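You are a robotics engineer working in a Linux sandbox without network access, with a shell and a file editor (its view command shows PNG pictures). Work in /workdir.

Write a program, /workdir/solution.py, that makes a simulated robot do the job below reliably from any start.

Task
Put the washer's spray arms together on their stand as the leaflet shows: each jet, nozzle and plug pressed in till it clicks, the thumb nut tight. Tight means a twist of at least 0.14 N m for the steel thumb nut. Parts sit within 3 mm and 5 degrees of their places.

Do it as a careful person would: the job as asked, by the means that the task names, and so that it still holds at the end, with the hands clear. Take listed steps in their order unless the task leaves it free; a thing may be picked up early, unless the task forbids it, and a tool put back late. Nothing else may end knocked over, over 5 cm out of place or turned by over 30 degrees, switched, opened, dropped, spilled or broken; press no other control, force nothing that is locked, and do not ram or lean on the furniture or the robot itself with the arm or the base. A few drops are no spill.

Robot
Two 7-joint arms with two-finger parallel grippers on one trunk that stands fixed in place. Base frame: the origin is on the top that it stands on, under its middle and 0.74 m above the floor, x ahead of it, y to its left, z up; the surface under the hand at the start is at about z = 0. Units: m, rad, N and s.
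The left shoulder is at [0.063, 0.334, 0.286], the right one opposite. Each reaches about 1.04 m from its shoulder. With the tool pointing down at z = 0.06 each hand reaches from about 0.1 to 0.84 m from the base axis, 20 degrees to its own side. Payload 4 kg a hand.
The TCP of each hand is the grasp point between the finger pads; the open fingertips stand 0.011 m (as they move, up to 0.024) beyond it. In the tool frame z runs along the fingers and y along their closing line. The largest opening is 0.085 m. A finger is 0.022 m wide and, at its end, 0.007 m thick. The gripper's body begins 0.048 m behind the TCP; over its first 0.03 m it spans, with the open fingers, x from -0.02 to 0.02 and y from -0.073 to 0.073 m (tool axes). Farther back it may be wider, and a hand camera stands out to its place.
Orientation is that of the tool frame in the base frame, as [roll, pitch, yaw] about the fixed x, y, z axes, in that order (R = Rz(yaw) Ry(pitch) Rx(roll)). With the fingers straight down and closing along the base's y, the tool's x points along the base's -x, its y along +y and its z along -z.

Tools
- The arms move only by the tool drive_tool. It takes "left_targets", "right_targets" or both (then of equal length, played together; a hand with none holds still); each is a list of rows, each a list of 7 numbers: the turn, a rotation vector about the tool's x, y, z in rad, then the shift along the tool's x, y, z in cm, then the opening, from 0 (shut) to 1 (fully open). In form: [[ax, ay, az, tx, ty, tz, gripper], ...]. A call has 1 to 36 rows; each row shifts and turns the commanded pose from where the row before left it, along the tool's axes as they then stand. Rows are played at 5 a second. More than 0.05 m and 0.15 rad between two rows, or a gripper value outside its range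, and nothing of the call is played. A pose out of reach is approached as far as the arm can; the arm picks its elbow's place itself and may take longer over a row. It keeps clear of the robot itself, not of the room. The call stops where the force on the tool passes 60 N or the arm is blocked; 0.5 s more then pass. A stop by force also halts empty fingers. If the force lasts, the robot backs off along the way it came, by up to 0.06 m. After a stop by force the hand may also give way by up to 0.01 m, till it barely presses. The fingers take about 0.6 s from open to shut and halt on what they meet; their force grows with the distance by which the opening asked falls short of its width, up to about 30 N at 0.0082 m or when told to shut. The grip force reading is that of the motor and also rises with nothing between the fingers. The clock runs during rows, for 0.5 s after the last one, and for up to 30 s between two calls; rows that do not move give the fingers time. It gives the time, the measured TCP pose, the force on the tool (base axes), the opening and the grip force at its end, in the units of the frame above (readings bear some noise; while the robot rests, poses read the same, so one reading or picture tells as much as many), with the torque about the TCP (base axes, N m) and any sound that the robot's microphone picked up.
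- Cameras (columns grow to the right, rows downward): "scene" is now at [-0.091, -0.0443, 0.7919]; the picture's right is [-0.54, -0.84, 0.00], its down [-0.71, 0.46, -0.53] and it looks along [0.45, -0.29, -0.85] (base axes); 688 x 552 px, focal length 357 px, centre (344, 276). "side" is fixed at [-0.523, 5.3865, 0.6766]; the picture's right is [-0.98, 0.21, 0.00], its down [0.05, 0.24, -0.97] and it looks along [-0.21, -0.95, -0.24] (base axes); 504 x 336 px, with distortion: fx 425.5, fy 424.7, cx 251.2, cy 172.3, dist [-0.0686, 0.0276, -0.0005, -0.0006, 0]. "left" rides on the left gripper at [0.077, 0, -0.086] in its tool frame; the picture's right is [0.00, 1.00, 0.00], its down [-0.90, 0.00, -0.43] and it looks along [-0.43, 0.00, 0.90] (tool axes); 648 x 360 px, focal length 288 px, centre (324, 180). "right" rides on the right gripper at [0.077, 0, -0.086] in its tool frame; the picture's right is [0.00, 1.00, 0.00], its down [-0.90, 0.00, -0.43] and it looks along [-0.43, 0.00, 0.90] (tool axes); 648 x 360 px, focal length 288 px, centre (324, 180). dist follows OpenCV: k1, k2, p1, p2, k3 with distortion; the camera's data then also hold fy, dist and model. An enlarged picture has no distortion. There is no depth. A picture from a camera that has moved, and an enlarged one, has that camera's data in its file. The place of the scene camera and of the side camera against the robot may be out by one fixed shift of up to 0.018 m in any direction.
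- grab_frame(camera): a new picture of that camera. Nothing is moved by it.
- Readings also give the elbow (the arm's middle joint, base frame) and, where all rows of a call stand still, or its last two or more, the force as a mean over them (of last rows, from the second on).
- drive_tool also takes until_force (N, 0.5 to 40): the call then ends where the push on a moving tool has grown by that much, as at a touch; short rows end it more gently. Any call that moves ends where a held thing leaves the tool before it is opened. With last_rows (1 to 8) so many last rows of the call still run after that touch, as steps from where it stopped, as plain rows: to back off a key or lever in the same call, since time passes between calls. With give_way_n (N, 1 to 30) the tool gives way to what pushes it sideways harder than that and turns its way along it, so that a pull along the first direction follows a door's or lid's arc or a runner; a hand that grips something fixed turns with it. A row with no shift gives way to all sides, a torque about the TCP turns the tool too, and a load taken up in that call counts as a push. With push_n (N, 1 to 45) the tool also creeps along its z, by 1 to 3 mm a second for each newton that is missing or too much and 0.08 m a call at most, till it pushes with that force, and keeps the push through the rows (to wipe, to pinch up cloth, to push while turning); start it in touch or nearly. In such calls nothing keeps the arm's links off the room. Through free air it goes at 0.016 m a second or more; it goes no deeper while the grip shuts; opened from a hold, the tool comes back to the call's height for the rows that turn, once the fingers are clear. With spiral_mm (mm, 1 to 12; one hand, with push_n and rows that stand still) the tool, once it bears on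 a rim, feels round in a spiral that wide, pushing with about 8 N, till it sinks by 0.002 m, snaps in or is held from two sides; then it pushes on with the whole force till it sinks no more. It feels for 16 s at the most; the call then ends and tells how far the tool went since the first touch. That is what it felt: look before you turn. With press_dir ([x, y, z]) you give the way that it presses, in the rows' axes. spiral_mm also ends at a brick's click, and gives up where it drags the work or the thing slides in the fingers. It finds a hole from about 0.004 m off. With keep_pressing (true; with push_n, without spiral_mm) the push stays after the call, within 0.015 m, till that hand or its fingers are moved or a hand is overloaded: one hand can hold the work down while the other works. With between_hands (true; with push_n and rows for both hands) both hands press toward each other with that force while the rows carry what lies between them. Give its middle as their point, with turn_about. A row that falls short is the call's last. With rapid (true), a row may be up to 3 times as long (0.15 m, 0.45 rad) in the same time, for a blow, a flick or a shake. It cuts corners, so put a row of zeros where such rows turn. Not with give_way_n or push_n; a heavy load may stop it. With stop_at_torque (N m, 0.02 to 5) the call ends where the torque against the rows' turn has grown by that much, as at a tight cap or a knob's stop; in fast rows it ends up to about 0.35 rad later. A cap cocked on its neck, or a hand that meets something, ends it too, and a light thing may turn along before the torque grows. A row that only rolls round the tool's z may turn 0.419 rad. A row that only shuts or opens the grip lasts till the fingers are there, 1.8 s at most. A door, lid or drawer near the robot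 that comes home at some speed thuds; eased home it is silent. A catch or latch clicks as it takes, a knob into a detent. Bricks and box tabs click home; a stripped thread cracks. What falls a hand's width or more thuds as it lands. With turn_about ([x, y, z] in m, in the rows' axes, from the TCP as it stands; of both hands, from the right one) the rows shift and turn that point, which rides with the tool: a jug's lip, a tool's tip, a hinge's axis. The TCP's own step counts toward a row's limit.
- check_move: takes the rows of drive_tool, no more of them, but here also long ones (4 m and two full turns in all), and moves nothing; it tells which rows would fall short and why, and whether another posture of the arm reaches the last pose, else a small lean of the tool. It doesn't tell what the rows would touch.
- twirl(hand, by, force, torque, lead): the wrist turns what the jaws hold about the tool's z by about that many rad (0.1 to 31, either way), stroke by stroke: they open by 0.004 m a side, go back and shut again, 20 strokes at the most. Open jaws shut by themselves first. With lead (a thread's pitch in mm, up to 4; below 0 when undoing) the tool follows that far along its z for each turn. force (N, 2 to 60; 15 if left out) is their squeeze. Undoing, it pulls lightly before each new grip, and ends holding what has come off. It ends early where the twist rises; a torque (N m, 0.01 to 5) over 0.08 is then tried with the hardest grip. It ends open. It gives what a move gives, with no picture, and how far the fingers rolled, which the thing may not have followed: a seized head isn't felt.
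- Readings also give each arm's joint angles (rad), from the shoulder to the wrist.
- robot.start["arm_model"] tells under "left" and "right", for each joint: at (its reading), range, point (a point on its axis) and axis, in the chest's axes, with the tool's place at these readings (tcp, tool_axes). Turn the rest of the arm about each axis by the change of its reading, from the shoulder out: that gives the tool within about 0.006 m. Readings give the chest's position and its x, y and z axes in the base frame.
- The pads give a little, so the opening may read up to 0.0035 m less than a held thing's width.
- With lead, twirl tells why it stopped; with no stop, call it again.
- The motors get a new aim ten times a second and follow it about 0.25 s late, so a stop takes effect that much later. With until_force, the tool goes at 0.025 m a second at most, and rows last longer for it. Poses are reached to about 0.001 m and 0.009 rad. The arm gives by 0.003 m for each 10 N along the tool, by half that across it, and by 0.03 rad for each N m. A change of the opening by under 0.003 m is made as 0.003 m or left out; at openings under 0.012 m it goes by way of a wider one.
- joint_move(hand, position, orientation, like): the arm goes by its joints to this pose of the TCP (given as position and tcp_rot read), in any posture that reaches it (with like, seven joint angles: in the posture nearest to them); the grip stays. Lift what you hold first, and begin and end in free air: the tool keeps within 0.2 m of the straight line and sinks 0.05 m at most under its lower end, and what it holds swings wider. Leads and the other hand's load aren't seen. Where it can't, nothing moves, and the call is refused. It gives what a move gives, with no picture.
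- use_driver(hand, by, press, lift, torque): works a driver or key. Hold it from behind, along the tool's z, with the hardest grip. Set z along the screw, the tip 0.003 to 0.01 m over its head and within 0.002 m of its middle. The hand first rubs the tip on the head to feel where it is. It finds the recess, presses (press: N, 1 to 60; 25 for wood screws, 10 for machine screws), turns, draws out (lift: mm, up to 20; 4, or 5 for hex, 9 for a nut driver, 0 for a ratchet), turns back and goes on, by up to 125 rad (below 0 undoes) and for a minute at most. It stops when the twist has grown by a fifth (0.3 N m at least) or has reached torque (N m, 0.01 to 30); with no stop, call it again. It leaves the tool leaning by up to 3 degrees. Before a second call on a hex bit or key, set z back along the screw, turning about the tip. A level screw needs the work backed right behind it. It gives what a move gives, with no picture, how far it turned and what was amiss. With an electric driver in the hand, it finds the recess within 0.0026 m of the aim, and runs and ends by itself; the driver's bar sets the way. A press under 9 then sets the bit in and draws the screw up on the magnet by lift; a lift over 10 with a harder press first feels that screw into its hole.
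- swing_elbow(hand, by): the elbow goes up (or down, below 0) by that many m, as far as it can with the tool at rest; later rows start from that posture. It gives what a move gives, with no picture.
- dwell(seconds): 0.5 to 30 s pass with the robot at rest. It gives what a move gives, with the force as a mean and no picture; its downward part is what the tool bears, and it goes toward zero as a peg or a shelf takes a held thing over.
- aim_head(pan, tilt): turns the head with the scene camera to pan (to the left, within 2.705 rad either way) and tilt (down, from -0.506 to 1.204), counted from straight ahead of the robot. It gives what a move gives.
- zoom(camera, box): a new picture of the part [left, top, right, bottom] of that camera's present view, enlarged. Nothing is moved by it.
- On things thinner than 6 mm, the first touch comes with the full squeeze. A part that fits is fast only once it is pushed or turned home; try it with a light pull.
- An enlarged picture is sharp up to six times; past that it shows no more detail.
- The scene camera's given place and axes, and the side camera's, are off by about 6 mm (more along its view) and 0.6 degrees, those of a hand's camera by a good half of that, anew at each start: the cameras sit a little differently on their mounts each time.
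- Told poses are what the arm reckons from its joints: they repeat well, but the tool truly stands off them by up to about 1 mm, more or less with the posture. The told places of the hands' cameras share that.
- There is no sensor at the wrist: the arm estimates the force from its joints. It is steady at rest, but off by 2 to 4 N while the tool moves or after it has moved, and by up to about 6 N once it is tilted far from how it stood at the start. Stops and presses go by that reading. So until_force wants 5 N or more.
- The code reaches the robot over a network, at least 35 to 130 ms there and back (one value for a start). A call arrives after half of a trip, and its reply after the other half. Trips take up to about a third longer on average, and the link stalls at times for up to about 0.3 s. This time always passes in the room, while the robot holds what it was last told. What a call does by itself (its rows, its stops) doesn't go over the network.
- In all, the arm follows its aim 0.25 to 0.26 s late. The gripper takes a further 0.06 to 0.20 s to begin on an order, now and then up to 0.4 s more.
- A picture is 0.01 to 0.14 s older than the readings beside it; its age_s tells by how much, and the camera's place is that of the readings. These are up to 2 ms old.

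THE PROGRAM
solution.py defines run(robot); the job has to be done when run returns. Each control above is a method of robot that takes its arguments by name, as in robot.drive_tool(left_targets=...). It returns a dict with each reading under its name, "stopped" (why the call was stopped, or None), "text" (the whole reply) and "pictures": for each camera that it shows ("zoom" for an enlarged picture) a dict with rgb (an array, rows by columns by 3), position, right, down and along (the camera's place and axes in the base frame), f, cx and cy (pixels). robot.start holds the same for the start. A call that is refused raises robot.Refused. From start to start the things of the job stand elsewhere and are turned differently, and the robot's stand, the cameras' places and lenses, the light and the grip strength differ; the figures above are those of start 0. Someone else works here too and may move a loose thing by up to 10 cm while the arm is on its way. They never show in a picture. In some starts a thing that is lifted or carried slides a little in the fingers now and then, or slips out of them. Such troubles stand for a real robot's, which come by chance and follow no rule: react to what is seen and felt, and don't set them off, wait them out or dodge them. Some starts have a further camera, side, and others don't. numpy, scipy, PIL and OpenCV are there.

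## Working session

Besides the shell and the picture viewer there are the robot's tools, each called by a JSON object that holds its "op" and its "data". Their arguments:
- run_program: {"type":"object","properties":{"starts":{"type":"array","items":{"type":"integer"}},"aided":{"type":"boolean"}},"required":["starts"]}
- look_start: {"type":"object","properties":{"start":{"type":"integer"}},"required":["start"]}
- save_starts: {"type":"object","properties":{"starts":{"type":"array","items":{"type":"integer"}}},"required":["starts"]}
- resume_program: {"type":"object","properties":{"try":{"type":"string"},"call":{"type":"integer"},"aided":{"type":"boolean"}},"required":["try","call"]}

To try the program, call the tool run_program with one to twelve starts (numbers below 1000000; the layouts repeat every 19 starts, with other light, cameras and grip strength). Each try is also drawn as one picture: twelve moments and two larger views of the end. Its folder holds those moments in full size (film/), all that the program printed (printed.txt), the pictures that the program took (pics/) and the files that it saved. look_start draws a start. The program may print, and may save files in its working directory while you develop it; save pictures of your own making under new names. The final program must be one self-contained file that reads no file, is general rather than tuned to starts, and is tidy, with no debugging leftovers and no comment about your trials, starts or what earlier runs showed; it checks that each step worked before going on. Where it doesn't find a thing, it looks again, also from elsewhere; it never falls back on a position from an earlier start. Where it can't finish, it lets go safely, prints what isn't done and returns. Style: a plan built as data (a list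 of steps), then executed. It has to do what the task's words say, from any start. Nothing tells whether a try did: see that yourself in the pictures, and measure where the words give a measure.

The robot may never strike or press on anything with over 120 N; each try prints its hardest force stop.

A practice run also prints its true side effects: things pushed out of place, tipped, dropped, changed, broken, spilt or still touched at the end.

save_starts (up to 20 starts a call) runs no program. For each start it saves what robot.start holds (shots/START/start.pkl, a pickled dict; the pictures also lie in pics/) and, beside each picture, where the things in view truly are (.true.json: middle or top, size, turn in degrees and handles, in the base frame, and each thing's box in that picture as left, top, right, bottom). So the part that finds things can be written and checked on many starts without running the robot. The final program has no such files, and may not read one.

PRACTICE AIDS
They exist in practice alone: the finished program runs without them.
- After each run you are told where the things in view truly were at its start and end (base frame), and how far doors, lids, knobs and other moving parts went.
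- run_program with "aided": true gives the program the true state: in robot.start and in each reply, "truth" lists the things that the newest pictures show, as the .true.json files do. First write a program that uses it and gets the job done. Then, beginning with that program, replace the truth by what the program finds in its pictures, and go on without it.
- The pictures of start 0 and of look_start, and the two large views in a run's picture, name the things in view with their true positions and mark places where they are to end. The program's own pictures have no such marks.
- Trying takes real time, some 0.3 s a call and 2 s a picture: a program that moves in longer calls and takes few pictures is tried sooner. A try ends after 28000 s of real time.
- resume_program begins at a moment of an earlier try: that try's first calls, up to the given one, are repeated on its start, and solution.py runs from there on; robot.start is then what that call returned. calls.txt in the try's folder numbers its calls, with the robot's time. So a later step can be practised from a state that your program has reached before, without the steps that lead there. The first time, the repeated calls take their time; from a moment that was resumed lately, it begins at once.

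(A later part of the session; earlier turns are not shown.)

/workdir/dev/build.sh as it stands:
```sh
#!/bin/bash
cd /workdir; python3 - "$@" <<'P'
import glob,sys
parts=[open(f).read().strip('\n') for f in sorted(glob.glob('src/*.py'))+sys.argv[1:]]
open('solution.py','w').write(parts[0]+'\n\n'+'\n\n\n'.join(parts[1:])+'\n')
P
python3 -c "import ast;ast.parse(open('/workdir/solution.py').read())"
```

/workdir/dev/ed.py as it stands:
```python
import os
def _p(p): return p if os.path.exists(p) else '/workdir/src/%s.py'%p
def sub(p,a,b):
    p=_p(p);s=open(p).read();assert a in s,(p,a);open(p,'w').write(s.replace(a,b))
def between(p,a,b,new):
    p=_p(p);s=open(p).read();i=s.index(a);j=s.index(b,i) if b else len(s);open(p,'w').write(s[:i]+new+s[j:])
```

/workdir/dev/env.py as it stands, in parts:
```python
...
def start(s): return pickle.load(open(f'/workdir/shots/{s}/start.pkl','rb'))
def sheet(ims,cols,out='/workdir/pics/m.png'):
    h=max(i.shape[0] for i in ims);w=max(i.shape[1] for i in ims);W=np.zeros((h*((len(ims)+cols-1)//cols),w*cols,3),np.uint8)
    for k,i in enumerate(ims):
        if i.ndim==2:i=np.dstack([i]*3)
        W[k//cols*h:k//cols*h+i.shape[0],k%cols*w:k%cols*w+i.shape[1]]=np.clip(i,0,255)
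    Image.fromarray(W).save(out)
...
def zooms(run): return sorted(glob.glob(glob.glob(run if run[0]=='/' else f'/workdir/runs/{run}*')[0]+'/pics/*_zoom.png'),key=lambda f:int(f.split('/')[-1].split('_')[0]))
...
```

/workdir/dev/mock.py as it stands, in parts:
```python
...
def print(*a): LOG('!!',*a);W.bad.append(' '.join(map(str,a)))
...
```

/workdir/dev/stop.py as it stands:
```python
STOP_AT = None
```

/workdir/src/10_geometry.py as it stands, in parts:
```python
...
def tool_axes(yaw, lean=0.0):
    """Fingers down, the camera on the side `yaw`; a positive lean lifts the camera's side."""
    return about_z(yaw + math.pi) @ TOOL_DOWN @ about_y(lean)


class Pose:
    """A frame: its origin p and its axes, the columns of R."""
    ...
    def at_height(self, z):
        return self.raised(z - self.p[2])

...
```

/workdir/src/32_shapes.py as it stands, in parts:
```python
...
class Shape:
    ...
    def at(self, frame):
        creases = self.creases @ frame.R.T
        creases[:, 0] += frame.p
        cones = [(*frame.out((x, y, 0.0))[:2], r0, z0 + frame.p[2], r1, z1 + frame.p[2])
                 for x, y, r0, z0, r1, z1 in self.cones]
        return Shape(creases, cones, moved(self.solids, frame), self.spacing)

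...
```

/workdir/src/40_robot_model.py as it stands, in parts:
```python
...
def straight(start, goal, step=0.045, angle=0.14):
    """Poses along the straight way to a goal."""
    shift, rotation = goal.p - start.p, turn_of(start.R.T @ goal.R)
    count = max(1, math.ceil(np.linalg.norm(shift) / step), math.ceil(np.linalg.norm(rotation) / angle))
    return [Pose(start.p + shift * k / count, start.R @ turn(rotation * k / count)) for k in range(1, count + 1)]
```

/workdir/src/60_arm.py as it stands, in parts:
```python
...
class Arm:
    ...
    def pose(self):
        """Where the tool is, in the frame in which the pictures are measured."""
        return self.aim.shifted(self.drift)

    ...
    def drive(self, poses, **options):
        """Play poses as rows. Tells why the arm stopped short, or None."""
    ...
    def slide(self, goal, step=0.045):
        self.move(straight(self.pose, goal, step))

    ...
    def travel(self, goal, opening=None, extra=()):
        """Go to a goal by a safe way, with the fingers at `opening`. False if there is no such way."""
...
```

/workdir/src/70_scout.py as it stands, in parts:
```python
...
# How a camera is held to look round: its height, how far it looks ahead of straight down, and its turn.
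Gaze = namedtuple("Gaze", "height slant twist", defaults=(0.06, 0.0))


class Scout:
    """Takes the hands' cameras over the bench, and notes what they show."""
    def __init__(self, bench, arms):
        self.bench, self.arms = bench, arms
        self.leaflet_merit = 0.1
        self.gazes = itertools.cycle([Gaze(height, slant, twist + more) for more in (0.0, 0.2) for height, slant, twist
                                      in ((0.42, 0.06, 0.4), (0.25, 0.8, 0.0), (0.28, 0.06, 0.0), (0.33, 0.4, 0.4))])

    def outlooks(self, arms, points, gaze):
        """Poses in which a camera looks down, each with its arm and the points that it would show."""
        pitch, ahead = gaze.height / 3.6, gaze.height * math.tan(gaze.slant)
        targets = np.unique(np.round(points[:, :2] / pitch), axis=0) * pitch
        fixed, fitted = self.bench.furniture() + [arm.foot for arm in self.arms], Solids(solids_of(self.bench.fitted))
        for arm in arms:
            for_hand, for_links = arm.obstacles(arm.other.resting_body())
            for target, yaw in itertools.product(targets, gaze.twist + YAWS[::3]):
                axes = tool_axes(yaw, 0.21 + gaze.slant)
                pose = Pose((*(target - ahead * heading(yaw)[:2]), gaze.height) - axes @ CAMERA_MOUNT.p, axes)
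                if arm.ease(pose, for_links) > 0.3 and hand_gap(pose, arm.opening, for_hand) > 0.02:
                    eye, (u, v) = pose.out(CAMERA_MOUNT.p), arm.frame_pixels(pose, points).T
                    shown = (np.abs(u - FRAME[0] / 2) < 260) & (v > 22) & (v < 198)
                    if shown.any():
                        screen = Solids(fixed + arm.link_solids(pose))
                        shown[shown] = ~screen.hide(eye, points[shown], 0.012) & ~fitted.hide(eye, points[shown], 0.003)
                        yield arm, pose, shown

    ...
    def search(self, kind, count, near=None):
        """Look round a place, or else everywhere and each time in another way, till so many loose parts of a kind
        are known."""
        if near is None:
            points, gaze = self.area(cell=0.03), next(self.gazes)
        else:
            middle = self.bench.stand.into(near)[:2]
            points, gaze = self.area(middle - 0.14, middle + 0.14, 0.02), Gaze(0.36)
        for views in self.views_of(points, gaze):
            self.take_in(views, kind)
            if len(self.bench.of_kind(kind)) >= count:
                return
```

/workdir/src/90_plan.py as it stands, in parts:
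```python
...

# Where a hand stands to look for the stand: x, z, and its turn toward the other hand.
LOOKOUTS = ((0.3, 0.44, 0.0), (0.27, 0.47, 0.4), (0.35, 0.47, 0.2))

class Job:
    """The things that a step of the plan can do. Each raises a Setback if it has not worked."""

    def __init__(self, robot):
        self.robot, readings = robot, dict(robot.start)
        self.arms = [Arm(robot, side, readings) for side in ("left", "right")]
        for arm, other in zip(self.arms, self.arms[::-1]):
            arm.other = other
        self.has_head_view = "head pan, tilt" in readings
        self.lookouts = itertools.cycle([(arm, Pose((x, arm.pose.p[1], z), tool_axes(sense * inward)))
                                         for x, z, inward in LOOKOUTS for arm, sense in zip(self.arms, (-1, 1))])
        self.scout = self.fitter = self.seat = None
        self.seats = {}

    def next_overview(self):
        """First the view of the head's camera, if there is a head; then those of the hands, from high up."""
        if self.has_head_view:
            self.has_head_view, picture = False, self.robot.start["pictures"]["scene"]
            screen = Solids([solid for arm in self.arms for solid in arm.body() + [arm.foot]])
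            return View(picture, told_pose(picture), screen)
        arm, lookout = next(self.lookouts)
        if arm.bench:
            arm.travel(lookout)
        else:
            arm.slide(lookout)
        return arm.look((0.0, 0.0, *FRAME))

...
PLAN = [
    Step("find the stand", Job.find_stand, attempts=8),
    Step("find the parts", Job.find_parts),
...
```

```bash
cd /workdir && cat > /tmp/e8.py <<'E'
exec(open('/workdir/dev/ed.py').read())
between('70_scout', '        self.leaflet_merit = 0.1\n', '    def outlooks', '''        self.leaflet_merit, self.searches = 0.1, 0

''')
sub('70_scout', '''defaults=(0.06, 0.0))
''', '''defaults=(0.06, 0.0))
SEARCH_GAZES = [Gaze(height, slant, twist + more) for more in (0.0, 0.2)
                for height, slant, twist in ((0.42, 0.06, 0.4), (0.25, 0.8, 0.0), (0.28, 0.06, 0.0), (0.33, 0.4, 0.4))]
''')
sub('70_scout', '''next(self.gazes)
''', '''SEARCH_GAZES[self.searches % len(SEARCH_GAZES)]
            self.searches += 1
''')
E
python3 /tmp/e8.py; grep -n "slip\|!!" /tmp/mock/11_7.log | head -8 | cut -c1-140; sed -n 1,64p src/40_robot_model.py; cat dev/cover.py
```

```text
26:#117 slip blue jet [-0.009  0.146  0.008]
27:#118 !! fit the blue jet: the left arm was stopped: the held thing left the tool
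28:#119 !! the blue jet has slipped from the fingers
33:#151 slip blue jet [0.004 0.041 0.014]
34:#152 !! fit the blue jet: the right arm was stopped: the held thing left the tool
35:#153 !! the blue jet has slipped from the fingers
38:#209 !! fit the blue jet: no blue jet is to be seen
40:#248 !! fit the blue jet: there is no way to take the blue jet
# ---------------------------------------------------------------- the robot's shape and kinematics

WIDEST = 0.085
PAD_HALF_WIDTH, PAD_THICKNESS, PAD_LENGTH = 0.011, 0.007, 0.0375
LINK_RADII = (0.056, 0.052, 0.048)
JOINT_STIFFNESS = np.array([1100.0] * 4 + [500.0] * 3)
TOOL_GIVE = np.diag([0.00015, 0.00015, 0.0003])


def fingertip(opening):
    """How far the fingertips stand beyond the TCP."""
    return math.sqrt(0.05715 ** 2 - (opening / 2 - 0.0057) ** 2) - 0.0328


def finger_solids(opening):
    tip, inner, tool = fingertip(opening), opening / 2, Pose()
    solids = []
    for side in (1, -1):
        solids += [block(tool, (-PAD_HALF_WIDTH, side * inner, tip - PAD_LENGTH),
                         (PAD_HALF_WIDTH, side * (inner + PAD_THICKNESS), tip)),
                   block(tool, (-0.0085, side * (inner + PAD_THICKNESS), tip - PAD_LENGTH),
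                         (0.0085, side * (inner + 0.0135), tip - 0.0065))]
    return solids


def palm_solids(opening):
    """The heel of the hand, its palm and the finger links, in the tool's frame."""
    tip, inner, tool = fingertip(opening), opening / 2, Pose()
    solids = [block(tool, (-0.019, -0.02, -0.062), (0.019, 0.02, -0.046)),
              block(tool, (-0.019, -0.04, -0.1), (0.019, 0.04, -0.062))]
    for side in (1, -1):
        hinge, knee = (0.0, side * (inner + 0.008), tip - 0.043), (0.0, side * (inner + 0.025), tip - 0.052)
        knuckle = (0.0, side * (0.057 + 0.11 * opening), -0.062 - 0.25 * opening)
        for a, b, half_width in ((hinge, knee, 0.0135), (knee, knuckle, 0.0135),
                                 (knuckle, (0.0, side * 0.03, -0.088), 0.008),
                                 (hinge, (0.0, side * 0.0127, -0.083), 0.0195)):
            length = np.linalg.norm(np.subtract(b, a))
            along = unit(np.subtract(b, a))
            frame = Pose(a, np.column_stack([(1.0, 0.0, 0.0), np.cross(along, (1.0, 0.0, 0.0)), along]))
            solids.append(block(frame, (-half_width, -0.006, -0.005), (half_width, 0.006, length + 0.005)))
    return solids


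def wrist_solids():
    """The gripper's body, and the cameras and the box that stand out from it, in the tool's frame."""
    tool = Pose()
    return [drum(tool, 0.039, -0.2, -0.098),
            block(tool, (-0.056, -0.019, -0.118), (-0.031, 0.019, -0.08)),
            block(CAMERA_MOUNT, (-0.015, -0.014, -0.027), (0.015, 0.014, -0.001)),
            rod((0.037, 0.0, -0.118), (0.07, 0.0, -0.103), 0.007),
            block(tool, (0.036, -0.046, -0.166), (0.081, 0.046, -0.134))]


@functools.lru_cache(maxsize=None)
def hand_balls(opening_mm):
    """The hand as clusters of (points, radius) in the tool's frame: fingers, heel, palm and wrist."""
    opening = opening_mm / 1000
    heel, *palm = palm_solids(opening)
    return [(np.vstack([surface(solid, spacing) for solid in solids]), radius)
            for solids, spacing, radius in ((finger_solids(opening), 0.0075, 0.0), ([heel], 0.007, 0.002),
                                            (palm, 0.014, 0.002), (wrist_solids(), 0.018, 0.004))]


class Chain:
# python3 dev/cover.py seed mode seconds : can a stray round the stand / at the leaflet's foot be got out?
exec(open('/workdir/dev/env.py').read())
seed,mode,T=int(sys.argv[1]),sys.argv[2],float(sys.argv[3]);rng=np.random.default_rng(seed);t0=time.time()
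def case(k):
    rng=np.random.default_rng(k);L=int(rng.integers(19));f=fit_of(L);b=f.bench;seats=list(f.seats.values())
    n=int(rng.choice([i for i,s in enumerate(seats) if s.kind.form!='bar']));seat=seats[n];kind=seat.kind;b.fitted=seats[:n]
    for s in seats[:n+1]: b.loose.remove(b.of_kind(s.kind)[0]) if b.of_kind(s.kind) else 0
    for a in f.arms: a.aim,a.drift=a.home,np.zeros(3)
    leaf=b.stand*b.leaflet;S=Solids([s._replace(margin=0.) for s in b.solids()+[a.foot for a in f.arms]])
    for _ in range(999):
        lying=kind.form=='peg' or kind is SLEEVE and rng.random()<.7
        q=leaf.out((-rng.uniform(0.004,.022),rng.uniform(-.2,.2),0)) if mode=='leaf' else b.stand.out((rng.uniform(-.13,.13),rng.uniform(-.19,.19),0))
        t=Thing(kind,resting(kind,q,heading(rng.uniform(0,7)),0) if lying else flat_pose(*q[:2]))
        t=Thing(kind,t.pose.raised(b.level_under(Thing(kind,t.pose.raised(.01)))))
        c=S.clearance(t.points+.0008*UP)
        if c>0 and (mode!='leaf' or Solids([s._replace(margin=0.) for s in moved(LEAFLET.solids,leaf)]).clearance(t.points)<.003): break
    b.loose.append(t);return L,f,seat,t
if __name__=='__main__':
  k=seed*1000
  while time.time()-t0<T:
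    k+=1;L,f,seat,t=case(k);P=f.planner();t1=time.time()
    r='pick' if P.best(P.picks(t)) else 'tight' if P.best(P.picks(t,tight_grasps)) else 'sweep' if P.freeing_sweep(t) else 'NONE'
    print(k,r,'L',L,t.kind.name,len(f.bench.fitted),np.round(f.bench.stand.into(t.middle)*1000),'ax %.0f'%math.degrees(math.atan2(t.axis[1],t.axis[0])) if t.is_lying else '','%.0fs'%(time.time()-t1),flush=True)
```

```bash
cd /workdir && dev/build.sh dev/hooks.py dev/stop.py dev/drop.py
```

```text
(no output)
```

{"op": "run_program", "data": {"starts": [20,1015,1025,1041], "aided": true}}

```text
start 20: the program ran to its end; ended at 15 s after 12 calls; force stops 0; side effects: none; picture: runs/047_start20/film.png
truly, at the start (base frame, m): bearing ring middle [0.514, 0.225, 0.005], turned 58.0 degrees; wide wash arm middle [0.293, 0.109, 0.012], turned -3.0 degrees; spacer sleeve middle [0.539, -0.237, 0.011], turned 83.0 degrees; narrow rinse arm middle [0.462, -0.437, 0.008], turned 42.0 degrees; steel thumb nut middle [0.516, -0.295, 0.008], turned -108.0 degrees; red rinse nozzle middle [0.583, -0.608, 0.007], turned -20.0 degrees; blue wash jet middle [0.434, 0.002, 0.008], turned 77.0 degrees; blue wash jet middle [0.437, -0.166, 0.014], turned -134.0 degrees; orange wash jet middle [0.525, -0.046, 0.009], turned 154.0 degrees; black end plug middle [0.332, -0.135, 0.015], turned 13.0 degrees; black end plug middle [0.445, 0.043, 0.009], turned 153.0 degrees; leaflet middle [0.687, -0.182, 0.133], turned -90.0 degrees; nozzle board middle [0.289, -0.505, 0.007], turned -90.0 degrees
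truly, at the end (base frame, m): bearing ring middle [0.514, 0.225, 0.005], turned 58.0 degrees; wide wash arm middle [0.293, 0.109, 0.012], turned -3.0 degrees; spacer sleeve middle [0.539, -0.237, 0.011], turned 83.0 degrees; narrow rinse arm middle [0.462, -0.437, 0.008], turned 42.0 degrees; brass bush middle [0.16, -0.544, 0.004], turned -174.0 degrees; steel thumb nut middle [0.516, -0.295, 0.008], turned -108.0 degrees; red rinse nozzle middle [0.078, -0.432, 0.007], turned -106.0 degrees; red rinse nozzle middle [0.238, -0.603, 0.007], turned 171.0 degrees; red rinse nozzle middle [0.205, -0.358, 0.007], turned 136.0 degrees; blue wash jet middle [0.434, 0.002, 0.008], turned 77.0 degrees; blue wash jet middle [0.437, -0.166, 0.014], turned -134.0 degrees; blue wash jet middle [0.082, 0.065, 0.009], turned -110.0 degrees; orange wash jet middle [0.035, 0.138, 0.009], turned 47.0 degrees; orange wash jet middle [0.525, -0.046, 0.009], turned 154.0 degrees; black end plug middle [0.332, -0.135, 0.015], turned 13.0 degrees; black end plug middle [0.445, 0.043, 0.009], turned 153.0 degrees
#1 find the stand: the left arm was stopped: out of reach
#3 find the stand: the stand does not show in this view
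#4 find the stand: the left arm was stopped: out of reach
#6 find the stand: the stand does not show in this view
#7 find the stand: the left arm was stopped: out of reach
#9 find the stand: the stand does not show in this view
#10 find the stand: the left arm was stopped: out of reach
#12 find the stand: the stand does not show in this view
#12 Not done: find the stand; find the parts; keep the spacer sleeve within reach; keep the brass bush within reach; keep the thumb nut within reach; keep the black end plug within reach; keep the orange jet within reach; keep the blue jet within reach; keep the red nozzle within reach; fit the bearing ring; fit the wash arm; fit the blue jet; fit the blue jet; fit the blue jet; fit the blue jet; fit the orange jet; fit the orange jet; fit the black end plug; fit the black end plug; fit the spacer sleeve; fit the rinse arm; fit the red nozzle; fit the red nozzle; fit the red nozzle; fit the red nozzle; fit the brass bush; fit the thumb nut

start 1015: the program ran to its end; ended at 17 s after 12 calls; force stops 0; side effects: none; picture: runs/047_start1015/film.png
truly, at the start (base frame, m): bearing ring middle [0.524, 0.063, 0.005], turned 32.0 degrees; wide wash arm middle [0.127, 0.101, 0.012], turned 96.0 degrees; spacer sleeve middle [0.405, -0.294, 0.011], turned 136.0 degrees; narrow rinse arm middle [0.286, -0.173, 0.008], turned 70.0 degrees; brass bush middle [0.301, -0.497, 0.004], turned -7.0 degrees; steel thumb nut middle [0.484, -0.288, 0.008], turned 12.0 degrees; red rinse nozzle middle [0.517, -0.235, 0.007], turned -78.0 degrees; red rinse nozzle middle [0.464, -0.346, 0.007], turned 36.0 degrees; red rinse nozzle middle [0.491, -0.161, 0.007], turned -99.0 degrees; red rinse nozzle middle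 [0.551, -0.154, 0.007], turned -60.0 degrees; blue wash jet middle [0.368, 0.218, 0.009], turned -2.0 degrees; blue wash jet middle [0.238, 0.48, 0.009], turned -53.0 degrees; blue wash jet middle [0.485, 0.187, 0.009], turned 41.0 degrees; blue wash jet middle [0.305, 0.259, 0.009], turned -20.0 degrees; orange wash jet middle [0.588, 0.405, 0.009], turned -122.0 degrees; black end plug middle [0.51, 0.326, 0.009], turned 128.0 degrees
truly, at the end (base frame, m): bearing ring middle [0.524, 0.063, 0.005], turned 32.0 degrees; wide wash arm middle [0.127, 0.101, 0.012], turned 96.0 degrees; spacer sleeve middle [0.405, -0.294, 0.011], turned 136.0 degrees; narrow rinse arm middle [0.286, -0.173, 0.008], turned 70.0 degrees; steel thumb nut middle [0.484, -0.288, 0.008], turned 12.0 degrees; red rinse nozzle middle [0.517, -0.235, 0.007], turned -78.0 degrees; red rinse nozzle middle [0.464, -0.346, 0.007], turned 36.0 degrees; red rinse nozzle middle [0.491, -0.161, 0.007], turned -99.0 degrees; red rinse nozzle middle [0.551, -0.154, 0.007], turned -60.0 degrees; blue wash jet middle [0.368, 0.218, 0.009], turned -2.0 degrees; blue wash jet middle [0.238, 0.48, 0.009], turned -53.0 degrees; blue wash jet middle [0.485, 0.187, 0.009], turned 41.0 degrees; blue wash jet middle [0.305, 0.259, 0.009], turned -20.0 degrees; orange wash jet middle [0.588, 0.405, 0.009], turned -122.0 degrees; orange wash jet middle [0.148, 0.361, 0.009], turned 27.0 degrees; black end plug middle [0.51, 0.326, 0.009], turned 128.0 degrees
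#2 find the stand: the stand does not show in this view
#3 find the stand: the right arm was stopped: out of reach
#5 find the stand: the stand does not show in this view
#6 find the stand: the right arm was stopped: out of reach
#8 find the stand: the stand does not show in this view
#9 find the stand: the right arm was stopped: out of reach
#11 find the stand: the stand does not show in this view
#12 find the stand: the right arm was stopped: out of reach
#12 Not done: find the stand; find the parts; keep the spacer sleeve within reach; keep the brass bush within reach; keep the thumb nut within reach; keep the black end plug within reach; keep the orange jet within reach; keep the blue jet within reach; keep the red nozzle within reach; fit the bearing ring; fit the wash arm; fit the blue jet; fit the blue jet; fit the blue jet; fit the blue jet; fit the orange jet; fit the orange jet; fit the black end plug; fit the black end plug; fit the spacer sleeve; fit the rinse arm; fit the red nozzle; fit the red nozzle; fit the red nozzle; fit the red nozzle; fit the brass bush; fit the thumb nut

start 1025: the program ran to its end; ended at 15 s after 12 calls; force stops 0; side effects: none; picture: runs/047_start1025/film.png
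truly, at the start (base frame, m): bearing ring middle [0.422, 0.197, 0.005], turned -114.0 degrees; wide wash arm middle [0.198, 0.197, 0.012], turned 8.0 degrees; narrow rinse arm middle [0.224, -0.234, 0.008], turned -87.0 degrees; brass bush middle [0.542, -0.06, 0.004], turned -174.0 degrees; red rinse nozzle middle [0.645, -0.427, 0.007], turned -145.0 degrees; red rinse nozzle middle [0.278, -0.285, 0.007], turned 84.0 degrees; red rinse nozzle middle [0.526, -0.218, 0.007], turned -139.0 degrees; red rinse nozzle middle [0.427, -0.535, 0.007], turned -23.0 degrees; blue wash jet middle [0.362, -0.096, 0.015], turned 95.0 degrees; blue wash jet middle [0.487, 0.116, 0.009], turned 38.0 degrees; blue wash jet middle [0.337, 0.45, 0.009], turned -12.0 degrees; orange wash jet middle [0.549, 0.115, 0.009], turned -114.0 degrees; orange wash jet middle [0.479, 0.211, 0.009], turned 37.0 degrees; black end plug middle [0.458, 0.426, 0.009], turned -25.0 degrees; black end plug middle [0.518, 0.028, 0.009], turned -33.0 degrees; jet board middle [0.329, 0.32, 0.007], turned -90.0 degrees
truly, at the end (base frame, m): bearing ring middle [0.422, 0.197, 0.005], turned -114.0 degrees; wide wash arm middle [0.198, 0.197, 0.012], turned 8.0 degrees; spacer sleeve middle [0.174, -0.299, 0.011], turned -64.0 degrees; narrow rinse arm middle [0.224, -0.234, 0.008], turned -87.0 degrees; brass bush middle [0.542, -0.06, 0.004], turned -174.0 degrees; steel thumb nut middle [0.142, -0.086, 0.008], turned -83.0 degrees; red rinse nozzle middle [0.526, -0.218, 0.007], turned -139.0 degrees; blue wash jet middle [0.362, -0.096, 0.015], turned 95.0 degrees; blue wash jet middle [0.487, 0.116, 0.009], turned 38.0 degrees; blue wash jet middle [0.337, 0.45, 0.009], turned -12.0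 degrees; blue wash jet middle [0.182, 0.416, 0.009], turned -6.0 degrees; orange wash jet middle [0.549, 0.115, 0.009], turned -114.0 degrees; orange wash jet middle [0.479, 0.211, 0.009], turned 37.0 degrees; black end plug middle [0.458, 0.426, 0.009], turned -25.0 degrees; black end plug middle [0.518, 0.028, 0.009], turned -33.0 degrees; jet board middle [0.329, 0.32, 0.007], turned -90.0 degrees
#2 find the stand: the stand does not show in this view
#3 find the stand: the right arm was stopped: out of reach
#5 find the stand: the stand does not show in this view
#6 find the stand: the right arm was stopped: out of reach
#8 find the stand: the stand does not show in this view
#9 find the stand: the right arm was stopped: out of reach
#11 find the stand: the stand does not show in this view
#12 find the stand: the right arm was stopped: out of reach
#12 Not done: find the stand; find the parts; keep the spacer sleeve within reach; keep the brass bush within reach; keep the thumb nut within reach; keep the black end plug within reach; keep the orange jet within reach; keep the blue jet within reach; keep the red nozzle within reach; fit the bearing ring; fit the wash arm; fit the blue jet; fit the blue jet; fit the blue jet; fit the blue jet; fit the orange jet; fit the orange jet; fit the black end plug; fit the black end plug; fit the spacer sleeve; fit the rinse arm; fit the red nozzle; fit the red nozzle; fit the red nozzle; fit the red nozzle; fit the brass bush; fit the thumb nut

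start 1041: the program ran to its end; ended at 17 s after 12 calls; force stops 0; side effects: none; picture: runs/047_start1041/film.png
truly, at the start (base frame, m): bearing ring middle [0.598, 0.272, 0.005], turned -51.0 degrees; wide wash arm middle [0.277, 0.205, 0.012], turned 5.0 degrees; spacer sleeve middle [0.544, -0.303, 0.011], turned 86.0 degrees; narrow rinse arm middle [0.361, -0.3, 0.008], turned -93.0 degrees; steel thumb nut middle [0.248, -0.505, 0.008], turned -79.0 degrees; red rinse nozzle middle [0.408, -0.459, 0.007], turned -78.0 degrees; red rinse nozzle middle [0.242, -0.211, 0.007], turned -25.0 degrees; red rinse nozzle middle [0.54, -0.18, 0.007], turned -156.0 degrees; blue wash jet middle [0.501, 0.28, 0.009], turned -165.0 degrees; blue wash jet middle [0.424, 0.037, 0.015], turned 23.0 degrees; blue wash jet middle [0.339, -0.004, 0.015], turned 8.0 degrees; blue wash jet middle [0.527, -0.022, 0.009], turned 175.0 degrees; orange wash jet middle [0.487, 0.211, 0.009], turned -34.0 degrees; black end plug middle [0.507, 0.097, 0.009], turned -74.0 degrees; black end plug middle [0.563, 0.217, 0.009], turned -1.0 degrees
truly, at the end (base frame, m): bearing ring middle [0.598, 0.272, 0.005], turned -51.0 degrees; wide wash arm middle [0.277, 0.205, 0.012], turned 5.0 degrees; spacer sleeve middle [0.544, -0.303, 0.011], turned 86.0 degrees; narrow rinse arm middle [0.361, -0.3, 0.008], turned -93.0 degrees; brass bush middle [0.167, -0.313, 0.004], turned 34.0 degrees; steel thumb nut middle [0.248, -0.505, 0.008], turned -79.0 degrees; red rinse nozzle middle [0.408, -0.459, 0.007], turned -78.0 degrees; red rinse nozzle middle [0.154, -0.131, 0.007], turned -56.0 degrees; red rinse nozzle middle [0.242, -0.211, 0.007],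 turned -25.0 degrees; red rinse nozzle middle [0.54, -0.18, 0.007], turned -156.0 degrees; blue wash jet middle [0.501, 0.28, 0.009], turned -165.0 degrees; blue wash jet middle [0.424, 0.037, 0.015], turned 23.0 degrees; blue wash jet middle [0.339, -0.004, 0.015], turned 8.0 degrees; blue wash jet middle [0.527, -0.022, 0.009], turned 175.0 degrees; orange wash jet middle [0.142, 0.29, 0.009], turned 178.0 degrees; orange wash jet middle [0.487, 0.211, 0.009], turned -34.0 degrees
#1 find the stand: the left arm was stopped: out of reach
#3 find the stand: the stand does not show in this view
#4 find the stand: the left arm was stopped: out of reach
#6 find the stand: the stand does not show in this view
#7 find the stand: the left arm was stopped: out of reach
#9 find the stand: the stand does not show in this view
#10 find the stand: the left arm was stopped: out of reach
#12 find the stand: the stand does not show in this view
#12 Not done: find the stand; find the parts; keep the spacer sleeve within reach; keep the brass bush within reach; keep the thumb nut within reach; keep the black end plug within reach; keep the orange jet within reach; keep the blue jet within reach; keep the red nozzle within reach; fit the bearing ring; fit the wash arm; fit the blue jet; fit the blue jet; fit the blue jet; fit the blue jet; fit the orange jet; fit the orange jet; fit the black end plug; fit the black end plug; fit the spacer sleeve; fit the rinse arm; fit the red nozzle; fit the red nozzle; fit the red nozzle; fit the red nozzle; fit the brass bush; fit the thumb nut
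```

```bash
cd /workdir && cut -c1-330 runs/047_start20/log.txt | head -14; cut -c1-330 runs/047_start1015/log.txt | head -8; cat > /tmp/t6.py <<'E'
exec(open('/workdir/dev/env.py').read())
ims=[]
for s in (20,1015,1025,1041,1049):
    st=start(s);print(s,{k:np.round(v,3).tolist() for k,v in st.items() if k.endswith(('position','tcp_rot','angles','elbow'))},list(st['pictures']))
for s in (20,1015,1025,1041):
    z=zooms('047_start%d'%s);ims+=[np.array(Image.open(f))[...,:3] for f in z[:2]]
sheet(ims,2)
E
python3 /tmp/t6.py
```

```text
#0 0s STEP find the stand  real 0 cpu 1
#1 3s >> drive_tool {} ['left hand out of reach, approached as far as the arm can: row 10 (row 10: joint 6, 7 at its end (1 is at the shoulder); short by 0.005 m and 0.07 rad)']
#1 3s !! find the stand: the left arm was stopped: out of reach
#3 8s bench None [ 375.4 -474.7  525.4]
#3 8s !! find the stand: the stand does not show in this view
#4 10s >> drive_tool {} ['left hand out of reach, approached as far as the arm can: row 1 (row 1: joint 6, 7 at its end (1 is at the shoulder); short by 0.01 m and 0.122 rad)']
#4 10s !! find the stand: the left arm was stopped: out of reach
#6 11s bench None [ 340.3 -444.   556.8]
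#6 11s !! find the stand: the stand does not show in this view
#7 12s >> drive_tool {} ['left hand out of reach, approached as far as the arm can: row 1 (row 1: joint 6, 7 at its end (1 is at the shoulder); short by 0.008 m and 0.122 rad)']
#7 12s !! find the stand: the left arm was stopped: out of reach
#9 13s bench None [ 426.2 -459.9  555.5]
#9 13s !! find the stand: the stand does not show in this view
#10 14s >> drive_tool {} ['left hand out of reach, approached as far as the arm can: row 1 (row 1: joint 6, 7 at its end (1 is at the shoulder); short by 0.009 m and 0.122 rad)']
#0 0s STEP find the stand  real 0 cpu 1
#2 5s bench None [376.4 110.3 527.4]
#2 5s !! find the stand: the stand does not show in this view
#3 8s >> drive_tool {} ['right hand out of reach, approached as far as the arm can: row 11 (row 11: joint 6, 7 at its end (1 is at the shoulder); short by 0.003 m and 0.07 rad)']
#3 8s !! find the stand: the right arm was stopped: out of reach
#5 10s bench None [340.9  80.5 556.4]
#5 10s !! find the stand: the stand does not show in this view
#6 11s >> drive_tool {} ['right hand out of reach, approached as far as the arm can: row 1 (row 1: joint 6, 7 at its end (1 is at the shoulder); short by 0.007 m and 0.14 rad)']
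20 {'left_position': [0.542, -0.037, 0.319], 'left_tcp_rot': [-3.142, 0.0, 3.141], 'left_joint angles': [0.668, 0.773, 0.061, 0.667, -0.042, 1.703, 2.512], 'left_elbow': [0.294, 0.152, 0.587], 'right_position': [0.427, -0.475, 0.348], 'right_tcp_rot': [3.142, 0.0, 3.142], 'right_joint angles': [0.333, 0.255, 0.937, 1.525, -0.204, 1.466, -2.532], 'right_elbow': [0.167, -0.301, 0.692], 'chest position': [0.0, 0.0, 0.286]} ['scene', 'right', 'left', 'side']
1015 {'left_position': [0.36, 0.111, 0.388], 'left_tcp_rot': [-3.142, 0.0, -3.14], 'left_joint angles': [0.316, 0.155, -0.375, 1.442, 0.056, 1.555, 2.452], 'left_elbow': [0.121, 0.316, 0.702], 'right_position': [0.414, -0.2, 0.35], 'right_tcp_rot': [-3.142, 0.0, -3.14], 'right_joint angles': [-0.529, 0.379, -1.255, 1.52, 0.36, 1.503, 2.412], 'right_elbow': [0.185, -0.414, 0.679], 'chest position': [-0.0, -0.0, 0.286]} ['scene', 'right', 'left', 'side']
1025 {'left_position': [0.336, 0.315, 0.403], 'left_tcp_rot': [3.14, 0.0, -3.138], 'left_joint angles': [1.7, -0.454, 1.042, 1.66, 0.393, 1.712, 2.492], 'left_elbow': [0.091, 0.507, 0.666], 'right_position': [0.374, -0.036, 0.397], 'right_tcp_rot': [-3.142, 0.0, -3.14], 'right_joint angles': [0.745, 0.281, -0.003, 1.239, 0.002, 1.623, 2.393], 'right_elbow': [0.149, -0.255, 0.69], 'chest position': [-0.0, 0.0, 0.286]} ['scene', 'right', 'left', 'side']
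1041 {'left_position': [0.363, 0.1, 0.399], 'left_tcp_rot': [3.142, 0.0, 3.141], 'left_joint angles': [0.604, 0.159, -0.052, 1.389, 0.009, 1.593, 2.485], 'left_elbow': [0.118, 0.297, 0.701], 'right_position': [0.332, -0.176, 0.406], 'right_tcp_rot': [-3.141, -0.003, 3.14], 'right_joint angles': [0.513, -0.002, 0.002, 1.545, -0.002, 1.6, 2.63], 'right_elbow': [0.062, -0.335, 0.707], 'chest position': [-0.0, -0.0, 0.286]} ['scene', 'right', 'left', 'side']
1049 {'left_position': [0.396, 0.234, 0.337], 'left_tcp_rot': [3.141, 0.002, -3.141], 'left_joint angles': [-0.703, 0.286, -1.258, 1.635, 0.276, 1.421, 2.559], 'left_elbow': [0.14, 0.411, 0.691], 'right_position': [0.437, -0.142, 0.354], 'right_tcp_rot': [3.142, 0.0, -3.14], 'right_joint angles': [0.058, 0.311, -0.571, 1.389, 0.166, 1.489, 2.524], 'right_elbow': [0.185, -0.329, 0.688], 'chest position': [0.0, -0.0, 0.286]} ['scene', 'right', 'left', 'side']
```

View /workdir/pics/m.png

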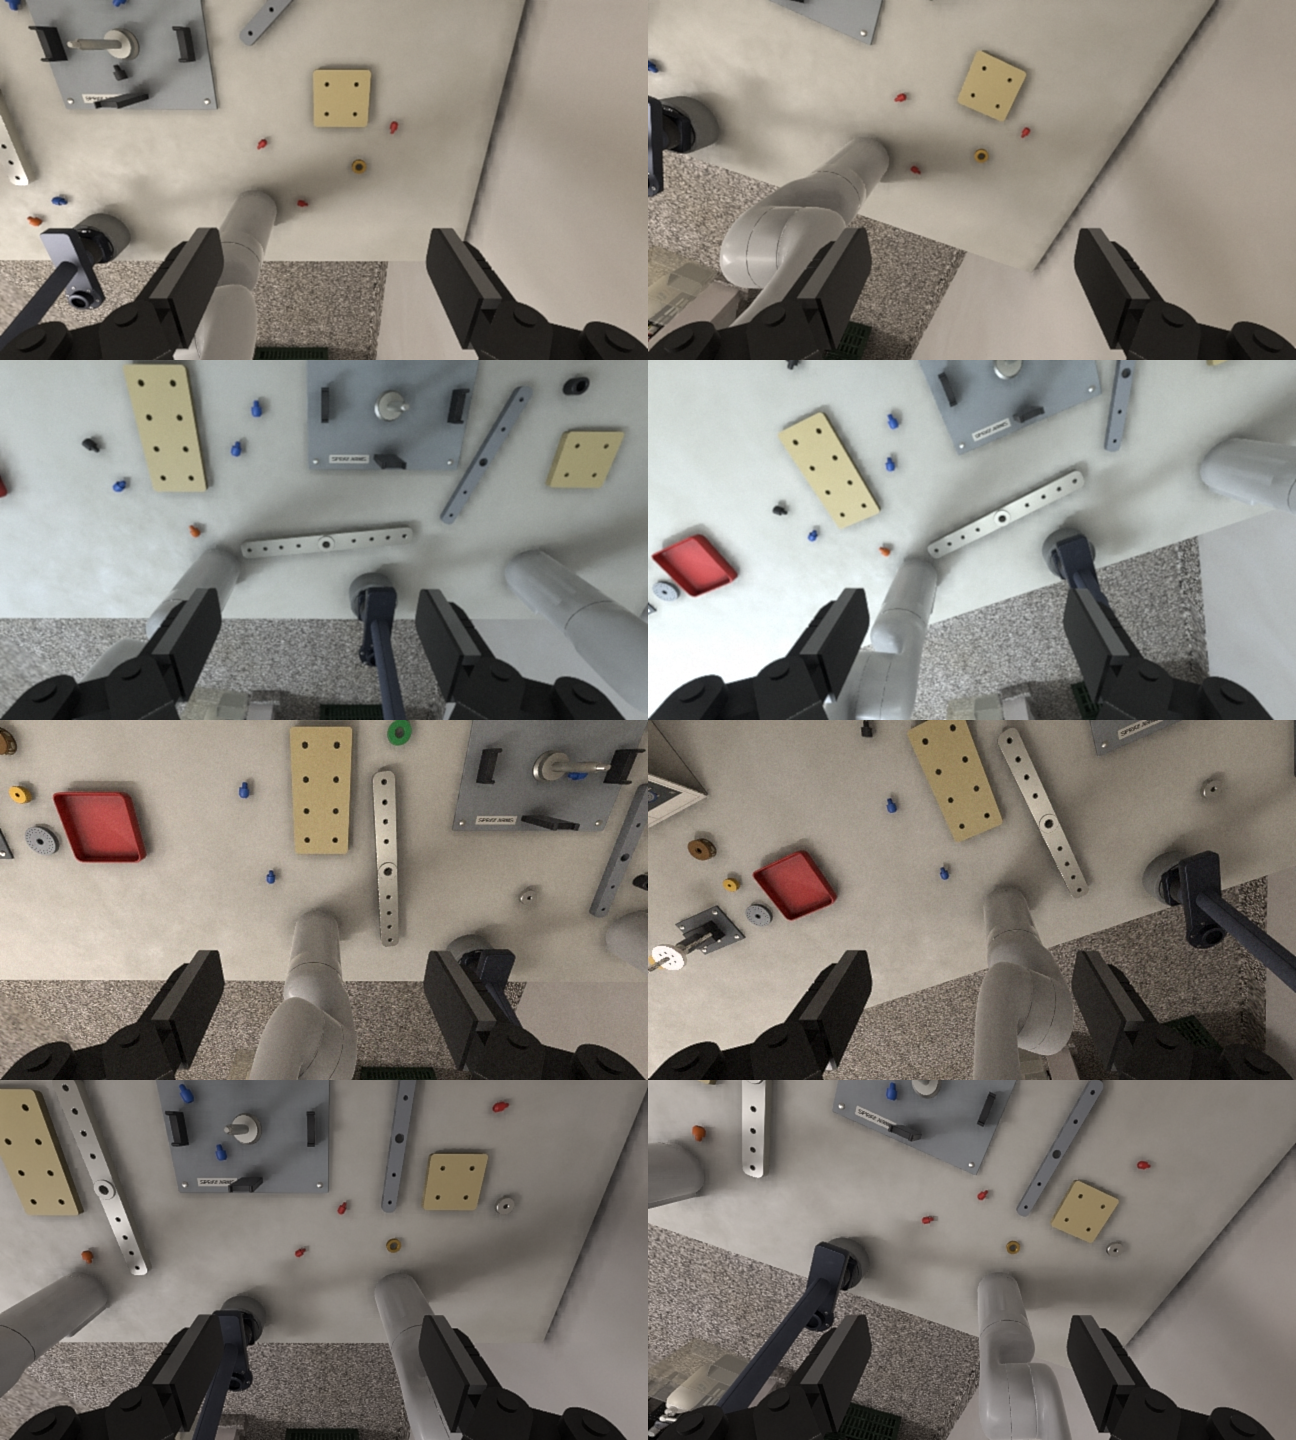

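```bash
cd /workdir && cat > /tmp/e9.py <<'E'
exec(open('/workdir/dev/ed.py').read())
between('90_plan', '# Where a hand stands', 'class Job:', '''# Where a hand goes to look for the stand: the share of its reach that it keeps, its height, and the x that it looks at.
LOOKOUTS = ((1.0, 0.44, 0.47), (0.85, 0.5, 0.53), (1.0, 0.5, 0.42), (0.75, 0.42, 0.5))


def lookout(arm, share, height, ahead):
    place = arm.chain.shoulder + share * (arm.pose.p - arm.chain.shoulder)
    return Pose(place, tool_axes(0.0, 0.21 + math.atan2(ahead - place[0], height + 0.1))).at_height(height)


''')
between('90_plan', '        self.lookouts = itertools.cycle', '        self.scout = self.fitter', '''        self.lookouts = itertools.cycle([(arm, lookout(arm, *place)) for place in LOOKOUTS for arm in self.arms])
''')
sub('90_plan', '''        arm, lookout = next(self.lookouts)
        if arm.bench:
            arm.travel(lookout)
        else:
            arm.slide(lookout)
''', '''        arm, pose = next(self.lookouts)
        if arm.bench:
            arm.travel(pose)
        else:
            arm.drive(straight(arm.pose, pose))
''')
sub('90_plan', 'attempts=8)', 'attempts=9)')
E
python3 /tmp/e9.py; echo "STOP_AT = 0
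_fs = Job.find_stand
def _stop(job): raise SystemExit
PLAN[1] = PLAN[1]._replace(action=_stop)" > /tmp/stop0.py; dev/build.sh dev/hooks.py /tmp/stop0.py
```

```text
(no output)
```

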